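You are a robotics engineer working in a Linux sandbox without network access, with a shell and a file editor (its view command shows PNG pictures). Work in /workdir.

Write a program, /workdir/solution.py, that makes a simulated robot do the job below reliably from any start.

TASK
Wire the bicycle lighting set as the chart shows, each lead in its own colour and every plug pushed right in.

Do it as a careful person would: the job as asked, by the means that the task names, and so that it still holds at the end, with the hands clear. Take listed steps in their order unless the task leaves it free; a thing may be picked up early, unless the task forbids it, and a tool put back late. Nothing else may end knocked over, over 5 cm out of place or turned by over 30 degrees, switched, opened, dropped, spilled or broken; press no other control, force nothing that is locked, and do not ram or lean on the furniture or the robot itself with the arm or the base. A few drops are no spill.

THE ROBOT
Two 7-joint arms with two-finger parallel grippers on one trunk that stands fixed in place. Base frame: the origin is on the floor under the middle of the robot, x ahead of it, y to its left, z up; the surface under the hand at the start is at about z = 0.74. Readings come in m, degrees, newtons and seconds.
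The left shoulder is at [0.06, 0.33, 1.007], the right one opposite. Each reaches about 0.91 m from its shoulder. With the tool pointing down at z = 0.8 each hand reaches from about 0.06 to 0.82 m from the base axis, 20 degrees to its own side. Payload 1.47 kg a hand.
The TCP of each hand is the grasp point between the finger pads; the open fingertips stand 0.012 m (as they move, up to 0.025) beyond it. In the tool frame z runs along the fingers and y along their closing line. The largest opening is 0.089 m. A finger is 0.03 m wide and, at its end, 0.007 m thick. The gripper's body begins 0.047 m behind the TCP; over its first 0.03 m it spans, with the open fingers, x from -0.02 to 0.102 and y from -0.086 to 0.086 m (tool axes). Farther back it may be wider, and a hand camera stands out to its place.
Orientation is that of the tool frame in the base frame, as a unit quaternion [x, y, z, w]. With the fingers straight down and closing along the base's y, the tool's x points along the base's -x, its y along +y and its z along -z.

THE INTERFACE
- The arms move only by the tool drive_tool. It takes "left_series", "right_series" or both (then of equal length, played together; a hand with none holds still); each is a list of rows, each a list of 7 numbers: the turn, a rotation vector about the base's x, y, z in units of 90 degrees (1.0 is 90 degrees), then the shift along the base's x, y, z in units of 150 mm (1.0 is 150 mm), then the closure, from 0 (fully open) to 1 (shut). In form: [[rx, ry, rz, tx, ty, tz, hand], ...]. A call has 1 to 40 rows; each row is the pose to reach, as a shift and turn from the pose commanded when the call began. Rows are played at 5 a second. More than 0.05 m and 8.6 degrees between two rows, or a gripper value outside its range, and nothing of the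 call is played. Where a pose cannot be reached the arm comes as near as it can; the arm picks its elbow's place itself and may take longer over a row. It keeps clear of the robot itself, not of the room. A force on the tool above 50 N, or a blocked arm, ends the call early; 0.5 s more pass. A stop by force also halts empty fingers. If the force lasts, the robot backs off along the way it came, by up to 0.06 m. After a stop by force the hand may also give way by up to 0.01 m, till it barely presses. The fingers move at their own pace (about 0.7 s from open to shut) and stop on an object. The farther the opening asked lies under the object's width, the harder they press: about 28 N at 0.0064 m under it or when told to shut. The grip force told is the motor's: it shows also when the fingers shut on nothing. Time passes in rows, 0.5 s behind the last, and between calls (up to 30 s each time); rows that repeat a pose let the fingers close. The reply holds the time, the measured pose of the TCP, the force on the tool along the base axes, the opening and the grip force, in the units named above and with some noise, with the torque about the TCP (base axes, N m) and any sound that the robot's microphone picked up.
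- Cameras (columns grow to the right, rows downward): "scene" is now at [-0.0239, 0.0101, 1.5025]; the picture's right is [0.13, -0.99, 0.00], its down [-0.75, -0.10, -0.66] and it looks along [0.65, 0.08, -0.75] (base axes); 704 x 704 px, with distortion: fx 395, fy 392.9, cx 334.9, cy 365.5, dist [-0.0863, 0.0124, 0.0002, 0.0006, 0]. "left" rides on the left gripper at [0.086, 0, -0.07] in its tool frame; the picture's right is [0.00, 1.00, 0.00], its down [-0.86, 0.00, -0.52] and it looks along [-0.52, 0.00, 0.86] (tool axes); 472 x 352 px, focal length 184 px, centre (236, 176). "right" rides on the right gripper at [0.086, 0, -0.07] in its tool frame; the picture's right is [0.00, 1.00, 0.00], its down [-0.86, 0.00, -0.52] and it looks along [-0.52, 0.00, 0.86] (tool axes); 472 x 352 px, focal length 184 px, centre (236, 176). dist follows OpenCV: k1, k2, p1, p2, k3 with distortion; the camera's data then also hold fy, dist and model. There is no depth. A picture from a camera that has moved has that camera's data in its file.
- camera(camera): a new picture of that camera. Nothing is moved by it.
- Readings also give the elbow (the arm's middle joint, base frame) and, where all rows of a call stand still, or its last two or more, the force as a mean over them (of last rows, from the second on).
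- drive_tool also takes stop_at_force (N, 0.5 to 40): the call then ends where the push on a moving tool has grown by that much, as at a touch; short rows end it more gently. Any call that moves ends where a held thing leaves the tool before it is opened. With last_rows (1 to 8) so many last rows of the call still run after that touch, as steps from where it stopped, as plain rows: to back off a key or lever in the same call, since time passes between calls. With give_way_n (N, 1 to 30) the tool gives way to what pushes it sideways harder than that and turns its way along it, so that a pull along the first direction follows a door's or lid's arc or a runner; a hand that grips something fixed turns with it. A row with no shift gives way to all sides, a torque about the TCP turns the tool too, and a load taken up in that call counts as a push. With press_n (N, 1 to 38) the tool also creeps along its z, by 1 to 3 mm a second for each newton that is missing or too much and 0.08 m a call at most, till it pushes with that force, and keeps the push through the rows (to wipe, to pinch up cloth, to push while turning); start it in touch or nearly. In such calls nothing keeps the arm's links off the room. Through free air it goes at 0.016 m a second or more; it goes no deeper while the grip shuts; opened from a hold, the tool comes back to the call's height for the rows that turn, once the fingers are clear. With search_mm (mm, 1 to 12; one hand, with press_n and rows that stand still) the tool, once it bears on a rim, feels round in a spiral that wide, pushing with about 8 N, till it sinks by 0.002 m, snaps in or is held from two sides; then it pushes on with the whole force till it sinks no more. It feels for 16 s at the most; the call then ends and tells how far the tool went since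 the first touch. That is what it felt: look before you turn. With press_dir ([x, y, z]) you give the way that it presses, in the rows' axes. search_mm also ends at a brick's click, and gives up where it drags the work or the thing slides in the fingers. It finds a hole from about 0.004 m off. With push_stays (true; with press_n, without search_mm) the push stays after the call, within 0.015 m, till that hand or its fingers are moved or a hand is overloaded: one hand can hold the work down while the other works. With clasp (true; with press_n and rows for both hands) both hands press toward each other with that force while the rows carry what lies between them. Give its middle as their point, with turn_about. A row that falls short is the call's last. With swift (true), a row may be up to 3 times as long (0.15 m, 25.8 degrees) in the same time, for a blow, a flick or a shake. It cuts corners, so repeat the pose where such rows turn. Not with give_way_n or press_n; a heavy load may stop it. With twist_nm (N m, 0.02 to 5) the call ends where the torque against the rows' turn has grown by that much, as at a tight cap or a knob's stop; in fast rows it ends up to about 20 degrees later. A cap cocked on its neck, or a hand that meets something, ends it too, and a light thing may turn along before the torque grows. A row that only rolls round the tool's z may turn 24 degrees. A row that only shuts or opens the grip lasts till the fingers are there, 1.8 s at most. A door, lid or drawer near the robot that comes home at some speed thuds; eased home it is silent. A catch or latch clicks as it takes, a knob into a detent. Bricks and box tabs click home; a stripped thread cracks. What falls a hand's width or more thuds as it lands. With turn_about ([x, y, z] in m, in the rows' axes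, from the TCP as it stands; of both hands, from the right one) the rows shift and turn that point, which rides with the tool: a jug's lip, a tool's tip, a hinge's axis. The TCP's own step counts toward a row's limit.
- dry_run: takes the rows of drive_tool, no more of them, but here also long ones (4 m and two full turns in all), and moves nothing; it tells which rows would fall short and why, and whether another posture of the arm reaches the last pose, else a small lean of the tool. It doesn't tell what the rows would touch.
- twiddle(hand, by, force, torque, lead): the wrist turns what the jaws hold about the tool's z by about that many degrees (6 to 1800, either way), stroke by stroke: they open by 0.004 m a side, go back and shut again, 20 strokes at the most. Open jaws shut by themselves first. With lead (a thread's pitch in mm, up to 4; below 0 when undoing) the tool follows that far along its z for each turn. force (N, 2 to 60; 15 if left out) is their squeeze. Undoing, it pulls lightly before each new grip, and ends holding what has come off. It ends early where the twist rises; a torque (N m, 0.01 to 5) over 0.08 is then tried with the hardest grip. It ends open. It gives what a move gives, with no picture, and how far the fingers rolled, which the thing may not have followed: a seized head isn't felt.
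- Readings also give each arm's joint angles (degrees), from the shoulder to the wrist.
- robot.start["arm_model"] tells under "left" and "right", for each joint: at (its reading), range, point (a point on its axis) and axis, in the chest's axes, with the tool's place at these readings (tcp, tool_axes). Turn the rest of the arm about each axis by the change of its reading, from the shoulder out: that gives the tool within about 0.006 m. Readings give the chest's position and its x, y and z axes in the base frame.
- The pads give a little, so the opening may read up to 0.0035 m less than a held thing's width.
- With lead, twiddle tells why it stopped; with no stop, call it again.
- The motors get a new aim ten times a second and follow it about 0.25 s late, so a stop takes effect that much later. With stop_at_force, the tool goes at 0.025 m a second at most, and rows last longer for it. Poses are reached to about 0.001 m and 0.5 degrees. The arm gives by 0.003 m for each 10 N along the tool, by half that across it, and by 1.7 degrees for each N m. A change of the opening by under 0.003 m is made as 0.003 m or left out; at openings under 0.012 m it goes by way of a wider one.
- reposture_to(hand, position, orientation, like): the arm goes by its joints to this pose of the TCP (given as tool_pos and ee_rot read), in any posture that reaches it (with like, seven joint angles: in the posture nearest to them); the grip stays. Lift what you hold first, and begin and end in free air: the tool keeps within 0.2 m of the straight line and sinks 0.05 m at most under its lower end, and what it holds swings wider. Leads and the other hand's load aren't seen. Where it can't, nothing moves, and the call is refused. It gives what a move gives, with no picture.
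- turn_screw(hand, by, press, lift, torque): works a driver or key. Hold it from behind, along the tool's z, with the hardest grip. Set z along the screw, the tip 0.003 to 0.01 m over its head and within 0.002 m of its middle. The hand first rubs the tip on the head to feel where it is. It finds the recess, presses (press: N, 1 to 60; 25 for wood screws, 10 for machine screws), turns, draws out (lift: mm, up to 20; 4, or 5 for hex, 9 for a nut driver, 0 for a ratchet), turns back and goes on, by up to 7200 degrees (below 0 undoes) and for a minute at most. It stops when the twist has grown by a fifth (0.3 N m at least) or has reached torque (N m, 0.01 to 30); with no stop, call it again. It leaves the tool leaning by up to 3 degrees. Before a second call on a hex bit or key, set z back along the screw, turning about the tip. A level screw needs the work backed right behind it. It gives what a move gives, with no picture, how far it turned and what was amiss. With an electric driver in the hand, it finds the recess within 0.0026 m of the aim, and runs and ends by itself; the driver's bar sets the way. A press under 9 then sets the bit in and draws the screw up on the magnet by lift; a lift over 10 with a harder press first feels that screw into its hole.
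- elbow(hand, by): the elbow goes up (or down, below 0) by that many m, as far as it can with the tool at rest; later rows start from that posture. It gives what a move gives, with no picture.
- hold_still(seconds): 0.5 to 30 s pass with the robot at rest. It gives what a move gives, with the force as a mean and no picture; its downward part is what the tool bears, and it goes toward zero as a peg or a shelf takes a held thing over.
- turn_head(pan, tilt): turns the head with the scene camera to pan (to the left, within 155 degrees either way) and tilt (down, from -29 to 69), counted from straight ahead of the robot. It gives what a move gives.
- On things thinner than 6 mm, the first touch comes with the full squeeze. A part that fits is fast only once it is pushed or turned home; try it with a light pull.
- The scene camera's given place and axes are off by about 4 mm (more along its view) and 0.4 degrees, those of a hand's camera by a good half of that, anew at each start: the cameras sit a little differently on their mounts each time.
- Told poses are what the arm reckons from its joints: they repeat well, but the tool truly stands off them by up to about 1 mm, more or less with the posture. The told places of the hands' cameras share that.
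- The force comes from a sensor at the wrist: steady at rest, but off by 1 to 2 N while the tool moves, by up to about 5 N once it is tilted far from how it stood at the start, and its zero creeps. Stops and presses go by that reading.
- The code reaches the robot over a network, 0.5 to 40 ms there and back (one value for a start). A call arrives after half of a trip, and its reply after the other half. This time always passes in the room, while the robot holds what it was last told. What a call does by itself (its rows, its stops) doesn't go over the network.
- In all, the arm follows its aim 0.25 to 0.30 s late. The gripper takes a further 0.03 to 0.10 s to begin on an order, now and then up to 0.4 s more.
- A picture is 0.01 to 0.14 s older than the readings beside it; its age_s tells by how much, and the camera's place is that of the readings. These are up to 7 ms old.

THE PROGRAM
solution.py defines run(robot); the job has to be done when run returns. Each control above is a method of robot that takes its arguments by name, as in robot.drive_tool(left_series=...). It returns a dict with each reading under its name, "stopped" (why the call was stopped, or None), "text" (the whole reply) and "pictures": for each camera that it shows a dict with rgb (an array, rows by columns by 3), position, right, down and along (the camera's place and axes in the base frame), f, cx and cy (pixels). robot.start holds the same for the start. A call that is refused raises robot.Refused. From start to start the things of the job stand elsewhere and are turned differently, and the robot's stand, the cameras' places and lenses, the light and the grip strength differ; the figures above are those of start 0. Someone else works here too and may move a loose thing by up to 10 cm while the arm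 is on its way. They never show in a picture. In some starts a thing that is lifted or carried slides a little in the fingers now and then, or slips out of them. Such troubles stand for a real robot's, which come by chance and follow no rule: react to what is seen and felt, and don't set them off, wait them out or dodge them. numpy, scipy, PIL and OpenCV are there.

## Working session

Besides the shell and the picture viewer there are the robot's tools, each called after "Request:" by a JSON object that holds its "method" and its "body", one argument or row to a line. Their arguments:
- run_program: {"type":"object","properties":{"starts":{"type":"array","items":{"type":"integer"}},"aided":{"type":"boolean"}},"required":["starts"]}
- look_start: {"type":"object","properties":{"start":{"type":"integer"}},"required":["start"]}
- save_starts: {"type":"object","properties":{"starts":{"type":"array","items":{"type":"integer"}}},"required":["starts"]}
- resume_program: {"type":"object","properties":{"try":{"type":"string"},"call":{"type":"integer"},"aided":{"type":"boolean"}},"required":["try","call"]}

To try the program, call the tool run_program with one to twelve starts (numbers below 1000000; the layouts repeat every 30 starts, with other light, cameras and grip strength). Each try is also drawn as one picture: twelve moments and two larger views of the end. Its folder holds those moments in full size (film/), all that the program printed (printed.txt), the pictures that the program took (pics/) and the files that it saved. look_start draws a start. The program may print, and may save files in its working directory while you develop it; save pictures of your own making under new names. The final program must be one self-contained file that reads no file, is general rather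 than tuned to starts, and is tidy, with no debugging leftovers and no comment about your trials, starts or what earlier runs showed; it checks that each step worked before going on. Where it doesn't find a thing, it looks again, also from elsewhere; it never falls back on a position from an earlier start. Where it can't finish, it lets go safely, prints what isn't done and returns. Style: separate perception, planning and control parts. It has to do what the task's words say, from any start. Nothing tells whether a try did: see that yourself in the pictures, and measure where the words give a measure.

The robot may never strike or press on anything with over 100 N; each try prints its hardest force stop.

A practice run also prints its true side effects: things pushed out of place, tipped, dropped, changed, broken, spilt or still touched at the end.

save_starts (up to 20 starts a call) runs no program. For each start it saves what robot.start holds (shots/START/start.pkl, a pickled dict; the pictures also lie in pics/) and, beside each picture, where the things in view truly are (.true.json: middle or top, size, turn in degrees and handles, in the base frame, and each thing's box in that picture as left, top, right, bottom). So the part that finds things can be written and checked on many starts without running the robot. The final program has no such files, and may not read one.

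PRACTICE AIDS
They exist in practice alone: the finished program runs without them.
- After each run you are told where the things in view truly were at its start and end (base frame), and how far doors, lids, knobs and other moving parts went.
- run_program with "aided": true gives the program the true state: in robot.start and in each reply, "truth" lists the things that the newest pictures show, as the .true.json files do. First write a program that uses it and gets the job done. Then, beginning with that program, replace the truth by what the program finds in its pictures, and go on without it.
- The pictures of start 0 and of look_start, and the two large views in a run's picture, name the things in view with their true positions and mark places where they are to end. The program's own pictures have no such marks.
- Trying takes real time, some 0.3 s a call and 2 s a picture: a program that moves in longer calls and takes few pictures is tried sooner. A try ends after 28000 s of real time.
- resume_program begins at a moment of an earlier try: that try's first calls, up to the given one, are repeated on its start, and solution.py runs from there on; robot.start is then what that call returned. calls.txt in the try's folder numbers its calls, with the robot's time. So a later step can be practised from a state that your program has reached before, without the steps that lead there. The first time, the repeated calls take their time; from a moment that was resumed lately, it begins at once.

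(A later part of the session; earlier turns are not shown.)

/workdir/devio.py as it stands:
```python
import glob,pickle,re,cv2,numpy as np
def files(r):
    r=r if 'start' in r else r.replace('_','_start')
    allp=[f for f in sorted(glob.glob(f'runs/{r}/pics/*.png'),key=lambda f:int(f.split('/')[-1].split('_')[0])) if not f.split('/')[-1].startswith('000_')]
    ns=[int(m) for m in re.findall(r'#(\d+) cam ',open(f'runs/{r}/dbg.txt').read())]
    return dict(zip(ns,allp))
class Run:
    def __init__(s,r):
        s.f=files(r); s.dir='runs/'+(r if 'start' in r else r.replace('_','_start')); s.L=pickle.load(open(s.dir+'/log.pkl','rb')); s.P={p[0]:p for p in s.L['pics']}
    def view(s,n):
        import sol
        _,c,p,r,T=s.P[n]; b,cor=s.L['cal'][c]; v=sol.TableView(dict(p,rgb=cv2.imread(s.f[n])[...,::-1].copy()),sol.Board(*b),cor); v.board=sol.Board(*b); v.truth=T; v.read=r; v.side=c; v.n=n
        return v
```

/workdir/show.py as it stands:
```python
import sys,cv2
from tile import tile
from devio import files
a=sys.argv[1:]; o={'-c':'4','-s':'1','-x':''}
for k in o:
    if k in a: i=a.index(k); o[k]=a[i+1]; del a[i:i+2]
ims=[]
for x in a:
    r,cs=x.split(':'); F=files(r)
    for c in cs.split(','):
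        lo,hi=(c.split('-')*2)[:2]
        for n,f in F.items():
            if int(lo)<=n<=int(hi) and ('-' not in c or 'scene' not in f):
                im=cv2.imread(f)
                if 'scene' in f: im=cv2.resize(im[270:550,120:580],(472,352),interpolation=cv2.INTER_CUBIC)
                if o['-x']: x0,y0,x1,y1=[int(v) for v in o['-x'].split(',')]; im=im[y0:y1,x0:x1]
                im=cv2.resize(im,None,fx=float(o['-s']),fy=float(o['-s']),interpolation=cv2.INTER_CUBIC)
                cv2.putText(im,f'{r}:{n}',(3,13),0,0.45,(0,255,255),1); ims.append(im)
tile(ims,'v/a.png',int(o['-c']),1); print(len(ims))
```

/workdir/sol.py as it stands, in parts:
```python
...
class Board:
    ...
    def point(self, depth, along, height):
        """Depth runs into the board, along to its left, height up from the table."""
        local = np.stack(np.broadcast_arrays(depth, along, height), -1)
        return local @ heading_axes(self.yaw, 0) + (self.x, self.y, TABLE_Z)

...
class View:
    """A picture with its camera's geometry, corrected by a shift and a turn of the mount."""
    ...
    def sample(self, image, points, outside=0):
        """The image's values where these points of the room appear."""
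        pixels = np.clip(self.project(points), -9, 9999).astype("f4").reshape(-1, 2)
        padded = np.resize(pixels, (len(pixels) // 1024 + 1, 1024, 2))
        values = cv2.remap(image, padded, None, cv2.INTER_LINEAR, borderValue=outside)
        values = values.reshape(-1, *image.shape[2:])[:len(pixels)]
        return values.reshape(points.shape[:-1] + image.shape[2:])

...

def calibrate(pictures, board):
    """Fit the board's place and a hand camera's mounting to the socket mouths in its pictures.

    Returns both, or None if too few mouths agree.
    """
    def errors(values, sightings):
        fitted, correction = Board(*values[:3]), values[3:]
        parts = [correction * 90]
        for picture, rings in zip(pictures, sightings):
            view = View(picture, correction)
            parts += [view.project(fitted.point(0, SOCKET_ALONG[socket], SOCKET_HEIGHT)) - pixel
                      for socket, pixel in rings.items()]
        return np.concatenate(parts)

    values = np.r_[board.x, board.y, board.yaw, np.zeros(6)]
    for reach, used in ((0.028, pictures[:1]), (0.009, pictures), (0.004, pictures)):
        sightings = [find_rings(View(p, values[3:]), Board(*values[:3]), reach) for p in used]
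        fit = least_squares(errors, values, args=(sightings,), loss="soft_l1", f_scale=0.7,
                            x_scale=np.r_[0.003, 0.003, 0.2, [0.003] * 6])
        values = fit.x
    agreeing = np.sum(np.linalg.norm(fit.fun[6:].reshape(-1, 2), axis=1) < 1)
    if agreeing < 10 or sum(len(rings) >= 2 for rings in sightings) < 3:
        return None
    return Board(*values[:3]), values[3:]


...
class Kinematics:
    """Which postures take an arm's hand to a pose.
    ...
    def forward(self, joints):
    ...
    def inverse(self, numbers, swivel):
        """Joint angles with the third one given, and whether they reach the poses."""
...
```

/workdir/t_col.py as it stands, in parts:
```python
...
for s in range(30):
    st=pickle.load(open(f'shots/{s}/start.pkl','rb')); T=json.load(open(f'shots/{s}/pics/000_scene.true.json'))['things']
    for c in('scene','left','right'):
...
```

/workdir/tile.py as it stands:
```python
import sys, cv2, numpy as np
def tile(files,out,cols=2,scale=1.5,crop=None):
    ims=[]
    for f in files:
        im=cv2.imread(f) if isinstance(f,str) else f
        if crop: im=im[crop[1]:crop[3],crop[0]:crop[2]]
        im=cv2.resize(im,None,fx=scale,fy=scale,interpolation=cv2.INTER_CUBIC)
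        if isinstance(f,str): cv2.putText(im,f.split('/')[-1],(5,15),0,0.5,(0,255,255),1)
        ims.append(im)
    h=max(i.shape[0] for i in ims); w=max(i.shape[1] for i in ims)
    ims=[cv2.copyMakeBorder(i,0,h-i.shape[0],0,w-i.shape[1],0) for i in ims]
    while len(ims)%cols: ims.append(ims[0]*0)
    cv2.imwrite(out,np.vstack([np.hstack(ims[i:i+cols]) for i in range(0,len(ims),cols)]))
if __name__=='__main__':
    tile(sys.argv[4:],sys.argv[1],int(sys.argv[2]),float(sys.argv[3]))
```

View /workdir/v/a.png

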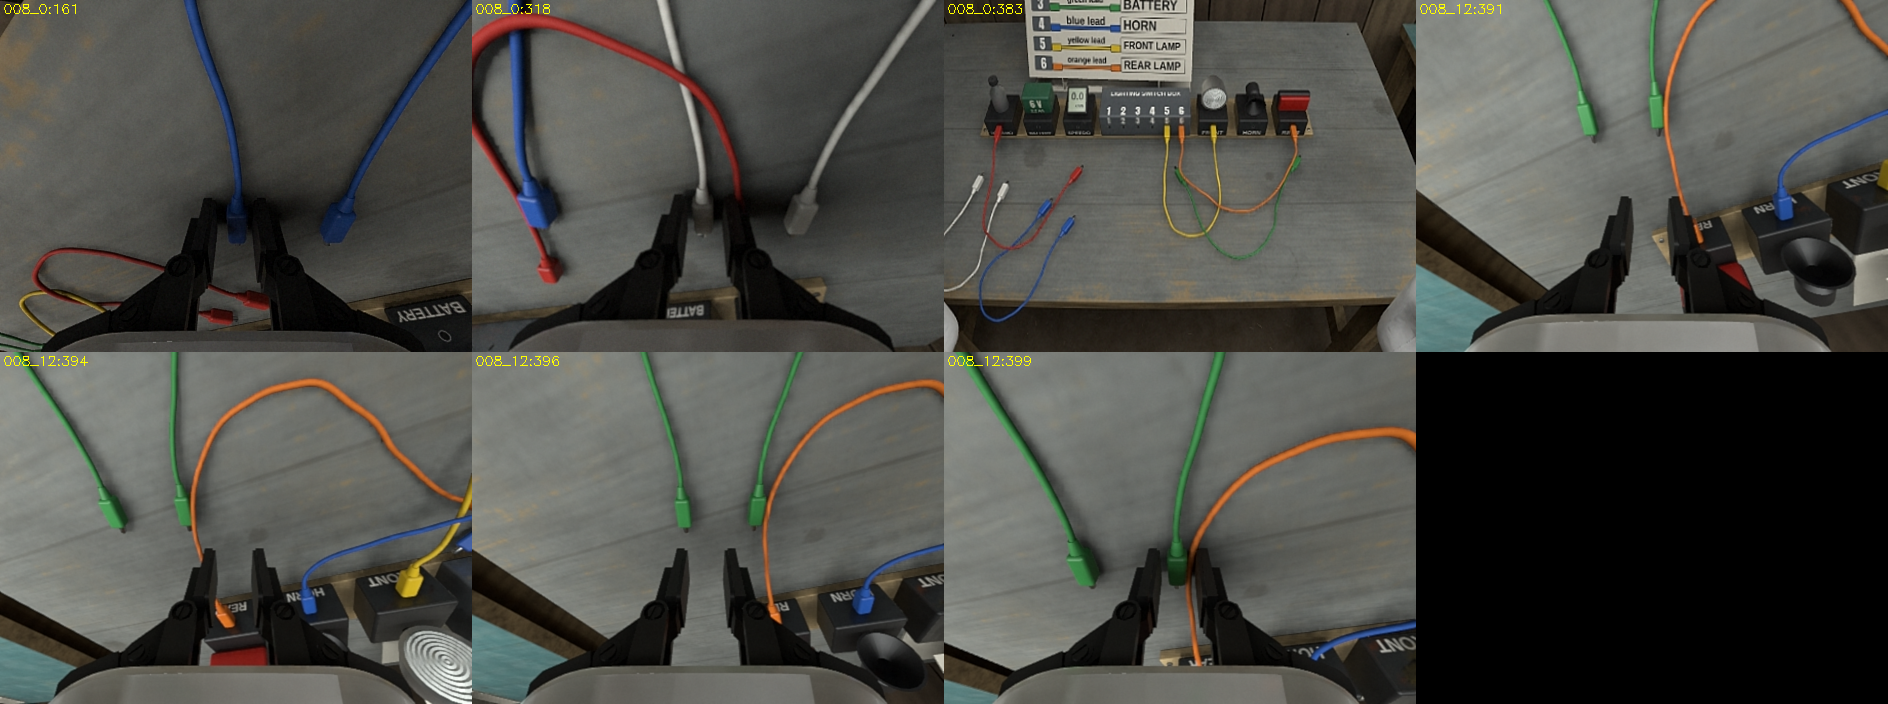

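```bash
cd /workdir && cat > scenes.py <<'EOF'
import sys,cv2,re,numpy as np
from devio import *
from tile import tile
import sol
ims=[]
for x in sys.argv[1:]:
    r,_,rng=x.partition(':'); R=Run(r); lo,hi=[int(v) for v in (rng or '0-9999').split('-')]; txt=open(R.dir+'/dbg.txt').read(); last=None
    for n,f in R.f.items():
        if 'scene' in f and lo<=n<=hi and n>12:
            v=R.view(n); a,d=np.meshgrid(np.arange(.58,-.58,-.0025),np.arange(.07,-.42,-.0025)); im=v.sample(v.rgb,v.board.point(d,a,0.004))[...,::-1].copy()
            if last is not None and (np.abs(cv2.GaussianBlur(im.astype('f4')-last,(0,0),1)).max(2)>30).sum()<15: continue
            last=im.astype('f4'); im=cv2.convertScaleAbs(im,alpha=120/v.table_colour.mean())
            m=re.search(r'move_plug \[, (\w+).*?(\d+)\]',txt[txt.index(f'#{n} cam'):])
            cv2.putText(im,f'{r}:{n} '+(' '.join(m.groups()) if m else ''),(3,190),0,0.45,(0,255,255),1); ims.append(im)
tile(ims,'v/a.png',4,1); print(len(ims))
EOF
python scenes.py 008_12:0-480 008_3
```

```text
35
```

View /workdir/v/a.png

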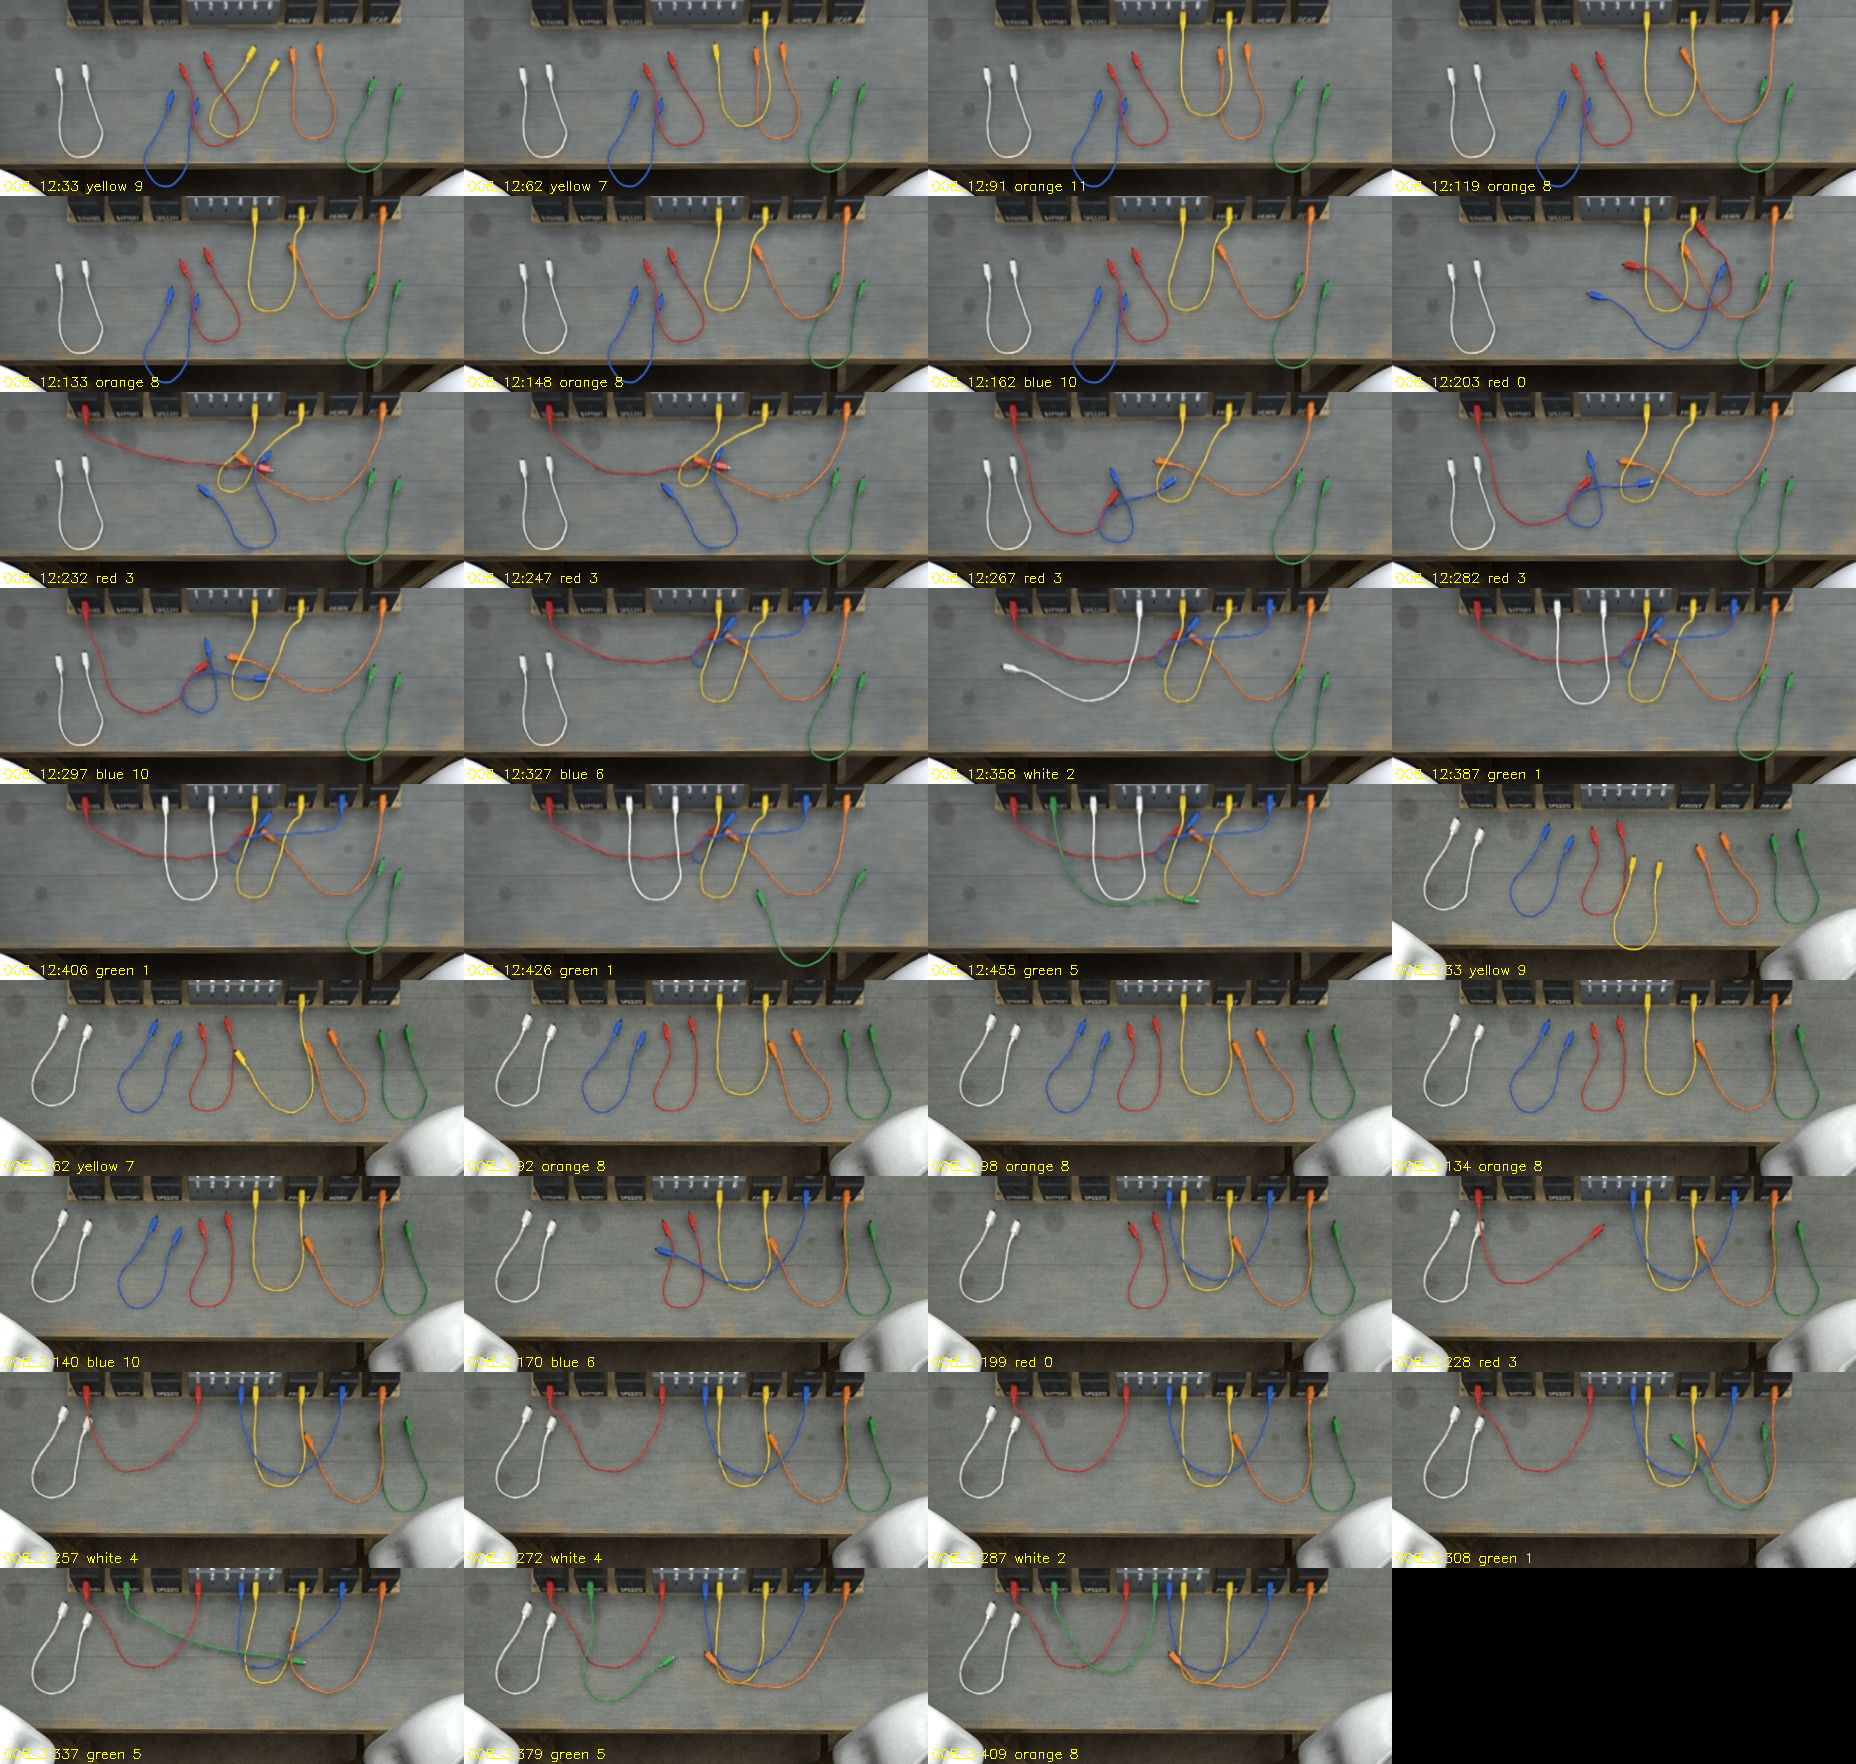

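```bash
cd /workdir && for s in 12 3; do grep -B32 "didn't go in" runs/008_start$s/dbg.txt | grep -E "measure_plug|carry|press_n|cam|push_home" | cut -c1-190; done; grep -B3 REFUSED runs/008_start0/dbg.txt | head -8 | cut -c1-220;  grep -B3 REFUSED runs/008_start22/dbg.txt | head -8 | cut -c1-220; grep -B5 "through (None)" runs/008_start3/dbg.txt | cut -c1-200 | head -14; grep -h "snap" runs/008_*/dbg.txt | awk '{print $6,$12,$13,$14}' | tr '\n' ';'; grep -h "^seating_gap" runs/008_*/dbg.txt | awk '{print $NF}' | tr '\n' ' '; grep -h "^carry" runs/008_*/dbg.txt | awk '{print $2}' | tr '\n' ' '
```

```text
  #176 cam right
carry Grip(-10.2,-23.6,p-6.1) (680.4,-254.2,804.5 y0.0 p6.1)
  #178 cam right
  #181 t268 drive r {'press_n': 10} p [692.4, -253.7, 804.8] F [-9.3, -1.3, 2.0] w 12.7 J [-5, 40, 15, -164]  
  #182 t272 drive r {'press_n': 32} p [693.0, -253.8, 805.4] F [-30.5, -3.0, 12.0] w 12.7 J [-5, 41, 15, -165]  
  #183 t275 drive r {'press_n': 38} p [693.2, -253.8, 805.5] F [-38.3, -3.9, 14.8] w 12.7 J [-5, 42, 15, -165]  
push_home [, right, (694.8,-254.2,780.0 y0.0 p0.0)] -> False 
  #190 t299 drive r {'press_n': 10, 'search_mm': 6} p [692.7, -254.9, 812.0] F [-9.4, 5.5, 0.9] w 12.7 J [-6, 40, 17, -165]  
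  #191 t303 drive r {'press_n': 32} p [693.4, -254.8, 812.3] F [-32.2, 4.0, 9.4] w 12.7 J [-6, 41, 17, -165]  
  #192 t306 drive r {'press_n': 38} p [693.5, -254.8, 812.4] F [-37.3, 3.4, 11.3] w 12.7 J [-6, 42, 17, -165]  
push_home [, right, (694.8,-254.2,780.0 y0.0 p0.0)] -> False 
carry Grip(-10.2,-23.6,p-6.1) (598.1,-239.8,783.0 y-0.0 p6.1)
  #351 cam right
carry Grip(1.9,-24.6,p-6.1) (566.7,-32.6,804.3 y0.1 p6.1)
  #353 cam right
  #356 t619 drive r {'press_n': 10} p [592.4, -32.6, 805.1] F [-11.6, -4.3, 5.1] w 13.3 J [2, 40, 34, -130]  
  #357 t622 drive r {'press_n': 32} p [593.1, -32.5, 805.2] F [-32.0, -11.1, 13.8] w 13.3 J [2, 41, 34, -130]  
  #358 t626 drive r {'press_n': 38} p [593.2, -32.4, 805.3] F [-38.6, -13.6, 16.3] w 13.3 J [2, 42, 34, -131]  
push_home [, right, (593.2,-32.5,780.0 y0.1 p0.0)] -> False 
  #366 t652 drive r {'press_n': 10, 'search_mm': 6} p [594.7, -32.5, 807.4] F [-1.3, 0.0, 0.2] w 12.9 J [3, 45, 35, -134]  stopped in row 8 (right hand): it sank and bears again, or is held 
  #367 t655 drive r {'press_n': 32} p [594.7, -32.5, 807.5] F [-33.6, -11.7, 12.7] w 12.9 J [3, 45, 35, -135]  
  #368 t658 drive r {'press_n': 38} p [594.8, -32.5, 807.6] F [-35.9, -12.5, 13.5] w 12.9 J [3, 45, 35, -135]  
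push_home [, right, (593.2,-32.5,780.0 y0.1 p0.0)] -> False 
carry Grip(1.9,-24.6,p-6.1) (434.5,30.5,782.8 y0.0 p6.1)
move_plug [, blue, (445.0,267.2,746.5 y-31.5 p0.0), 6]
moves [, (445.0,267.2,746.5 y-31.5 p0.0), 6, V179, None] -> [Move(right0 direct), Move(right0 (489.4,209.8,746.5 y0.1 p0.0)), Move(left1 (489.4,209.8,746.5 y-49.9 p0.0)), Move(left0 back (409.3,267.2,746.5 y-31.5 p0.0)),
  #180 t267 drive r  p [440.0, -600.1, 960.1] F [0.1, 0.3, -0.6] w 23.9 J [-75, -5, 40, -150]  
  #181 reposture_to REFUSED it found no way there; nothing moved
--
move_plug [, blue, (445.1,267.9,746.5 y-29.8 p0.0), 6]
moves [, (445.1,267.9,746.5 y-29.8 p0.0), 6, V487, None] -> [Move(right0 direct), Move(right0 (489.4,169.8,746.5 y0.1 p0.0)), Move(left1 (489.4,169.8,746.5 y-49.9 p0.0)), Move(left0 back (409.3,267.9,746.5 y-29.8 p0.0)),
  #488 t790 drive r  p [439.9, -599.6, 959.8] F [-0.6, 0.1, -0.4] w 23.9 J [-75, -5, 40, -150]  
move_plug [, white, (492.2,241.7,746.5 y-21.5 p0.0), 4]
moves [, (492.2,241.7,746.5 y-21.5 p0.0), 4, V264, None] -> [Move(right0 direct), Move(right0 (515.4,181.4,746.5 y0.0 p0.0)), Move(left1 (515.4,181.4,746.5 y-50.0 p0.0)), Move(left0 back (460.4,241.7,746.5 y-21.5 p0.0))]
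  #265 t415 drive r  p [440.0, -600.1, 959.9] F [0.0, -0.2, 0.2] w 24.0 J [-83, -6, 47, -152]  
  #266 reposture_to REFUSED it found no way there; nothing moved
--
move_plug [, white, (492.4,241.7,746.5 y-20.8 p0.0), 4]
moves [, (492.4,241.7,746.5 y-20.8 p0.0), 4, V268, None] -> [Move(right0 direct), Move(right0 (540.4,141.4,746.5 y0.0 p0.0)), Move(left1 (515.4,181.4,746.5 y-50.0 p0.0)), Move(left0 back (460.4,241.7,746.5 y-20.8 p0.0))]
  #269 t418 drive r  p [440.0, -600.0, 959.9] F [-0.1, -0.1, 0.1] w 24.0 J [-83, -6, 47, -152]  
move_plug [, orange, (506.7,-237.7,746.5 y26.0 p0.0), 8]
moves [, (506.7,-237.7,746.5 y26.0 p0.0), 8, V92, None] -> [Move(left0 direct), Move(left0 (514.1,-169.5,746.5 y0.0 p0.0)), Move(right1 (514.1,-169.5,746.5 y50.0 p0.0))] 
  #93 t134 drive l  p [440.1, 599.8, 959.8] F [0.1, -0.1, 0.2] w 24.1 J [-74, -5, 39, -150]  
  #94 t137 repos l {'like': [46.0, 61.0, 20.0, 31.0, -17.0, 90.0, -98.0]} p [498.5, -216.2, 930.5] F [-0.2, 0.3, 0.2] w 24.1 J [45, 61, 22, -98]  
  #95 t138 drive l  p [515.1, -214.9, 901.0] F [0.1, 0.1, 0.1] w 24.1 J [46, 68, 18, -101]  
>>> trying again: the left hand didn't get through (None)
--
move_plug [, orange, (506.7,-237.7,746.5 y26.0 p0.0), 8]
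moves [, (506.7,-237.7,746.5 y26.0 p0.0), 8, V98, None] -> [Move(left0 direct), Move(left0 (514.1,-169.5,746.5 y0.0 p0.0)), Move(right1 (514.1,-169.5,746.5 y50.0 p0.0))] 
  #99 t145 drive l  p [440.0, 600.0, 959.6] F [-0.4, -0.1, 0.5] w 24.1 J [-76, -5, 40, -150]  
  #100 t148 repos l {'like': [46.0, 61.0, 20.0, 31.0, -17.0, 90.0, -98.0]} p [498.0, -216.3, 929.4] F [-0.2, 0.2, 0.0] w 24.1 J [46, 61, 20, -98]  
  #101 t149 drive l  p [515.4, -215.2, 901.2] F [-0.3, 0.1, 0.3] w 24.1 J [46, 68, 18, -101]  
>>> trying again: the left hand didn't get through (None)
--
32} [-31.6, -0.8, 12.9];32} [-31.6, 9.9, 11.0];32} [-32.3, -7.6, 14.2];32} [-32.5, 8.4, 10.2];32} [-31.9, -1.5, 12.8];32} [-31.6, -7.1, 11.0];32} [-29.8, 11.9, 7.9];32} [-30.8, -3.1, 10.3];32} [-31.4, 1.2, 10.1];32} [-31.8, -4.7, 11.3];32} [-29.9, 10.1, 8.7];32} [-29.3, 6.8, 8.6];32} [-29.9, 3.7, 10.0];32} [-31.7, -13.7, 8.7];32} [-30.8, -4.1, 12.2];32} [-32.2, -8.2, 12.1];32} [-31.9, -6.0, 13.3];32} [-33.0, 0.1, 12.9];32} [-32.2, -1.6, 10.8];32} [-31.4, 13.6, 8.7];32} [-31.1, 1.8, 10.6];32} [-30.8, 10.6, 8.9];32} [-30.6, 4.7, 11.7];32} [-30.3, -9.8, 10.0];32} [-31.8, -3.7, 13.2];32} [-30.6, 12.5, 10.3];32} [-32.0, 1.1, 14.2];32} [-32.3, -2.1, 13.7];32} [-32.2, 11.8, 11.2];32} [-32.0, -0.1, 12.4];32} [-32.4, -12.4, 13.3];32} [-32.9, 2.2, 13.4];32} [-31.4, -10.2, 14.6];0.001 -0.0005 0.0005 0.00025 -0.00025 0.0005 0.0005 0.0005 0.00025 0.001 0.00075 0.0005 0.00025 3.469e-18 0.0005 0.00025 3.469e-18 -0.00025 -0.00075 -0.00025 3.469e-18 -0.00025 -0.0005 0.00025 3.469e-18 3.469e-18 0.001 3.469e-18 0.0005 -0.00025 -0.00075 -0.0005 0.0005 Grip(2.9,-22.4,p-6.0) Grip(2.4,-22.1,p-6.0) Grip(3.2,-24.5,p-6.1) Grip(3.5,-21.8,p-6.1) Grip(3.3,-22.1,p-6.0) Grip(-4.1,-22.9,p-6.1) Grip(-4.1,-22.9,p-6.1) Grip(3.7,-21.8,p-6.0) Grip(3.0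,-21.4,p-6.1) Grip(2.8,-21.6,p-6.1) Grip(3.4,-21.4,p-5.8) Grip(-10.2,-23.6,p-6.1) Grip(-10.2,-23.6,p-6.1) Grip(2.6,-21.8,p-5.9) Grip(-3.6,-22.1,p-6.0) Grip(3.0,-25.1,p-6.2) Grip(4.6,-21.9,p-6.0) Grip(3.0,-22.7,p-5.6) Grip(1.8,-21.2,p-5.8) Grip(1.9,-22.0,p-5.8) Grip(3.2,-24.8,p-6.2) Grip(3.3,-22.0,p-6.0) Grip(3.6,-22.1,p-6.1) Grip(3.2,-21.6,p-6.0) Grip(3.1,-21.5,p-6.0) Grip(3.0,-22.2,p-6.3) Grip(2.9,-21.6,p-6.2) Grip(3.4,-22.3,p-6.1) Grip(3.0,-22.4,p-6.0) Grip(1.9,-22.0,p-6.1) Grip(2.1,-21.5,p-5.8) Grip(1.0,-24.2,p-5.9) Grip(1.2,-22.3,p-5.9) Grip(3.3,-24.6,p-6.1) Grip(3.2,-22.0,p-5.7) Grip(2.9,-21.4,p-5.9) Grip(3.1,-24.6,p-5.8) Grip(4.3,-21.8,p-5.7) Grip(3.4,-22.4,p-6.2) Grip(2.1,-21.1,p-6.0) Grip(4.3,-22.1,p-5.9) Grip(1.9,-24.6,p-6.1) Grip(1.9,-24.6,p-6.1) Grip(2.1,-21.5,p-6.1) Grip(1.5,-21.9,p-5.7) Grip(1.5,-21.9,p-5.7) 
```

```bash
cd /workdir && python show.py 008_3:345-353,412-426 008_12:168-178; cat > t3.py <<'EOF'
import pickle,time
from sol import *
np.set_printoptions(precision=0,suppress=True,linewidth=200)
st=pickle.load(open('shots/0/start.pkl','rb')); K=Kinematics(st,'left')
for p in ([.40,.35],[.48,.35],[.6,.35],[.69,.35],[.69,.017],[.59,.0],[.59,-.1],[.5,-.15],[.35,-.1]):
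    sw=np.array([-110,-90,-60,-30,0,30,60,90,110,125]); q,ok=K.inverse(np.tile([*p,.77,0,6],(len(sw),1)).astype(float),sw)
    el=K.forward(q)[2][:,3]
    print(p,'J7',np.where(ok,q[:,6],np.nan),'J2',q[:,1],'J4',q[4,3].round(),'elz',el[[0,1,-3,-2,-1],2]*100)
EOF
python t3.py
```

```text
14
[0.4, 0.35] J7 [-192. -208. -180. -183. -185. -186. -190. -160. -177. -180.] J2 [ 3. 11. -2. -1. -1. -1. -2. 11.  3.  2.] J4 161.0 elz [130. 129. 129. 130. 130.]
[0.48, 0.35] J7 [-140. -236. -217. -196. -184. -171. -150.   nan -226. -212.] J2 [-35.  88.  23.  12.  10.  12.  24.  -1. -35. -20.] J4 145.0 elz [124. 102. 130. 124. 127.]
[0.6, 0.35] J7 [-140. -228. -220. -202. -183. -163. -144. -136. -225. -218.] J2 [-59.  89.  48.  31.  27.  31.  48.  89. -59. -44.] J4 118.0 elz [114. 101. 101. 114. 120.]
[0.69, 0.35] J7 [-146. -220. -215. -200. -182. -164. -149. -144. -218. -213.] J2 [-70.  90.  62.  46.  41.  46.  62.  90. -70. -58.] J4 94.0 elz [109. 101. 101. 109. 114.]
[0.69, 0.017] J7 [-127. -179. -176. -165. -151. -137. -128. -126. -178. -174.] J2 [-78.  90.  73.  61.  57.  61.  73.  90. -78. -71.] J4 65.0 elz [105. 101. 101. 105. 108.]
[0.59, 0.0] J7 [-110. -185. -178. -162. -144. -126. -113. -109. -182. -176.] J2 [-69.  90.  62.  45.  40.  45.  61.  89. -70. -58.] J4 95.0 elz [109. 101. 101. 109. 114.]
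[0.59, -0.1] J7 [-110. -169. -165. -153. -137. -122. -112. -110. -167. -163.] J2 [-76.  90.  70.  57.  52.  57.  70.  89. -76. -67.] J4 73.0 elz [106. 101. 101. 106. 109.]
[0.5, -0.15] J7 [ -98. -165. -159. -144. -127. -111. -100.  -97. -162. -157.] J2 [-73.  90.  66.  51.  46.  51.  65.  89. -73. -63.] J4 84.0 elz [108. 101. 101. 107. 112.]
[0.35, -0.1] J7 [ -79. -168. -155. -133. -115.  -99.  -83.  -75. -162. -152.] J2 [-56.  90.  46.  29.  25.  29.  45.  87. -58. -42.] J4 120.0 elz [116. 101. 102. 115. 121.]
```

View /workdir/v/a.png

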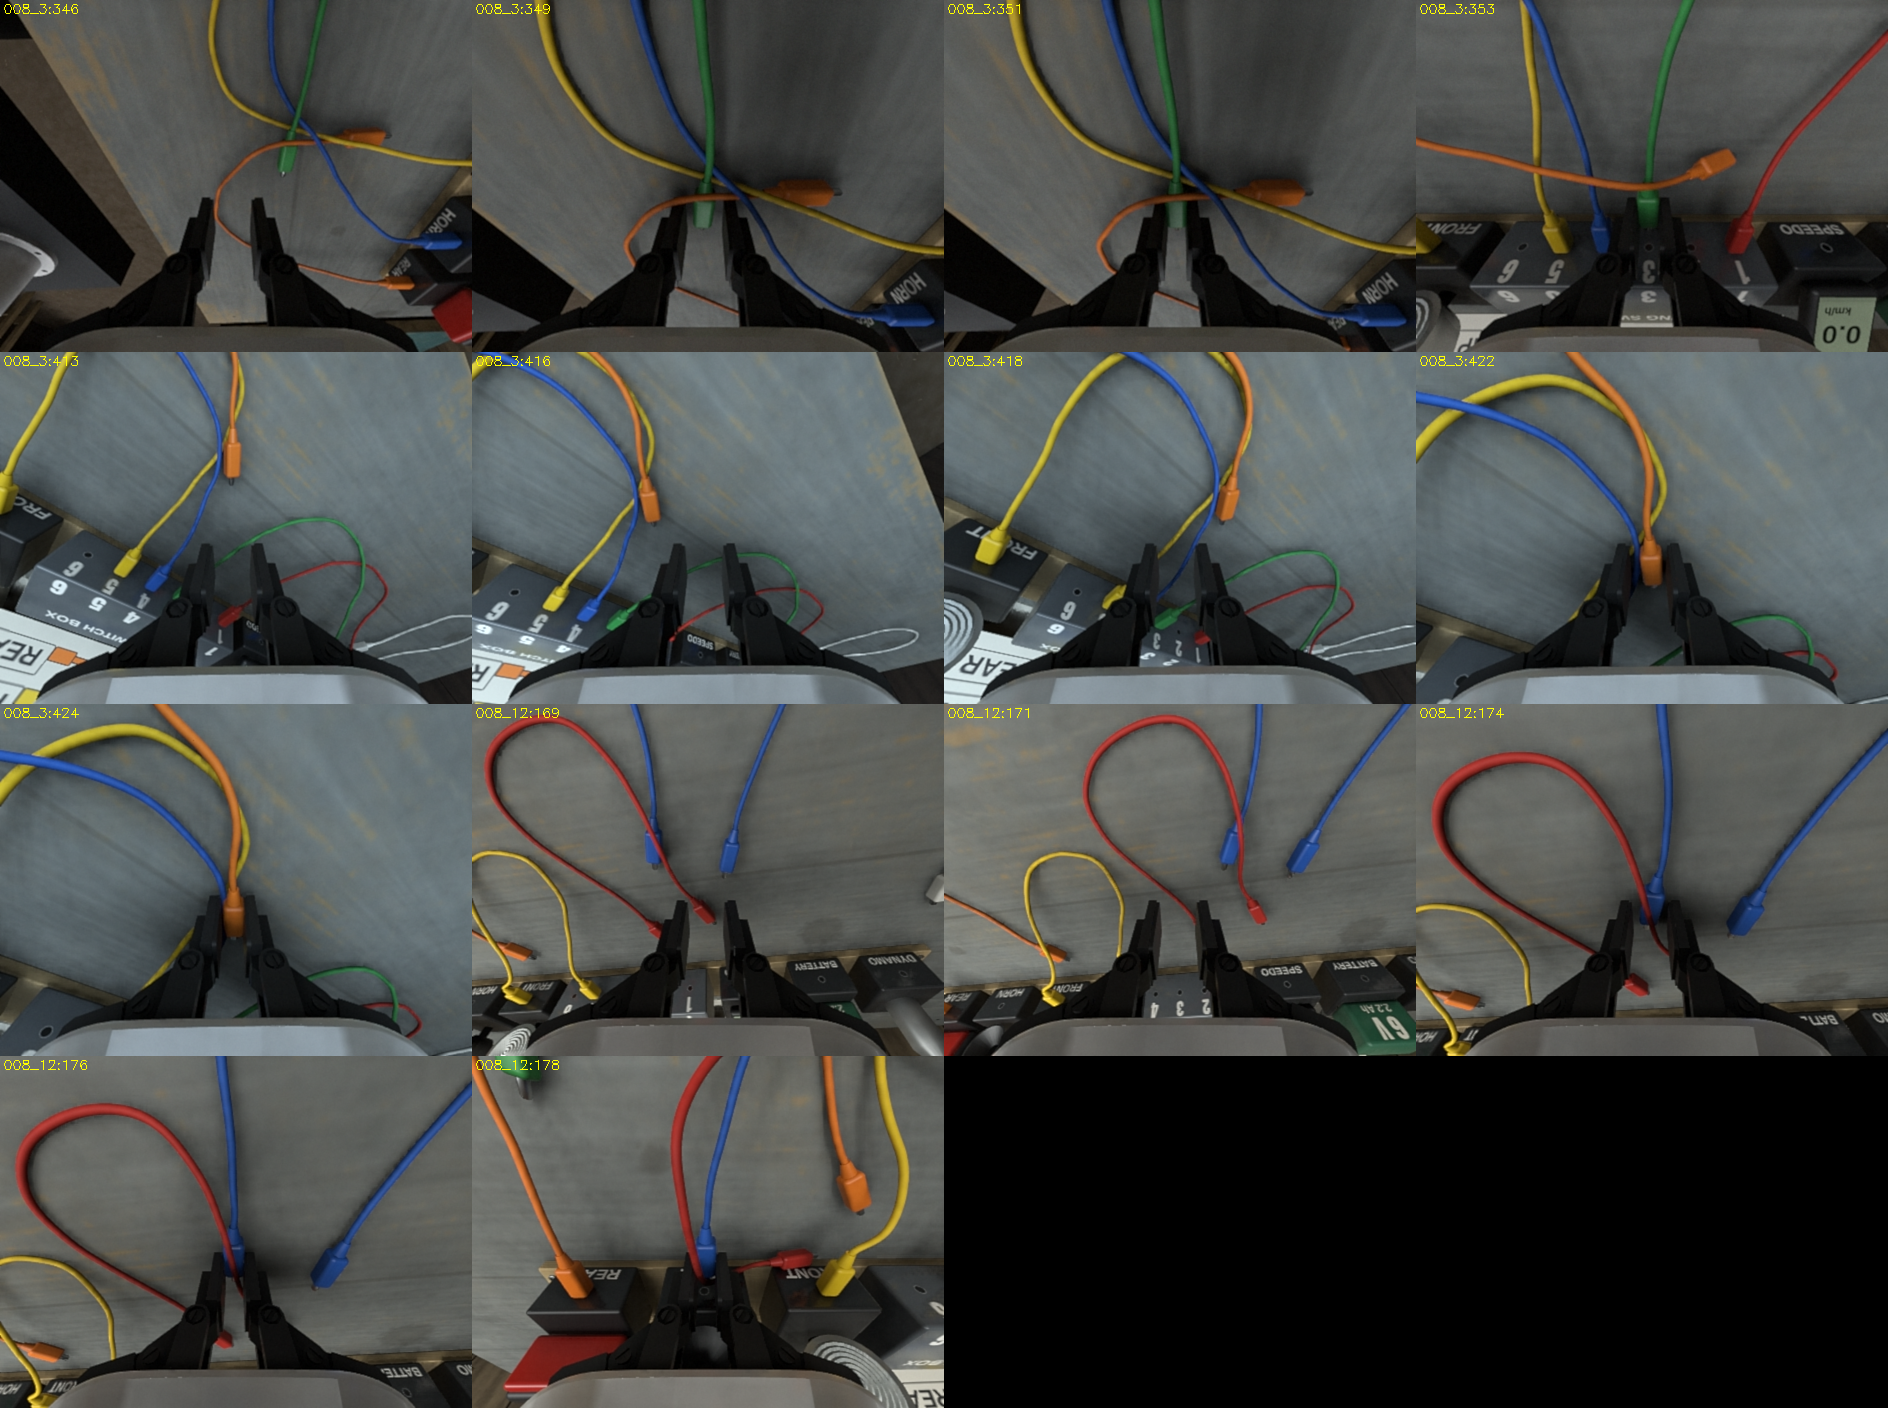

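```bash
cd /workdir && cat > t4.py <<'EOF'
import pickle,json
from sol import *
from tile import tile
ims=[]
for s in range(30):
    st=pickle.load(open(f'shots/{s}/start.pkl','rb')); T=json.load(open(f'shots/{s}/pics/000_scene.true.json'))['things']
    x,y=np.meshgrid(np.arange(.68,.24,-.0016),np.arange(.34,-.42,-.0016),indexing='ij'); X=np.stack([x,y,0*x+.744],-1)
    best=None
    v=View(st['pictures']['scene']); im=v.sample(v.rgb,X)
    im=cv2.convertScaleAbs(im,alpha=110/np.median(im))[...,::-1].copy(); cv2.putText(im,str(s),(3,14),0,.5,(0,255,255)); ims.append(im[30:])
tile(ims[:20],'v/a.png',4,1)
EOF
python t4.py
```

```text
(no output)
```

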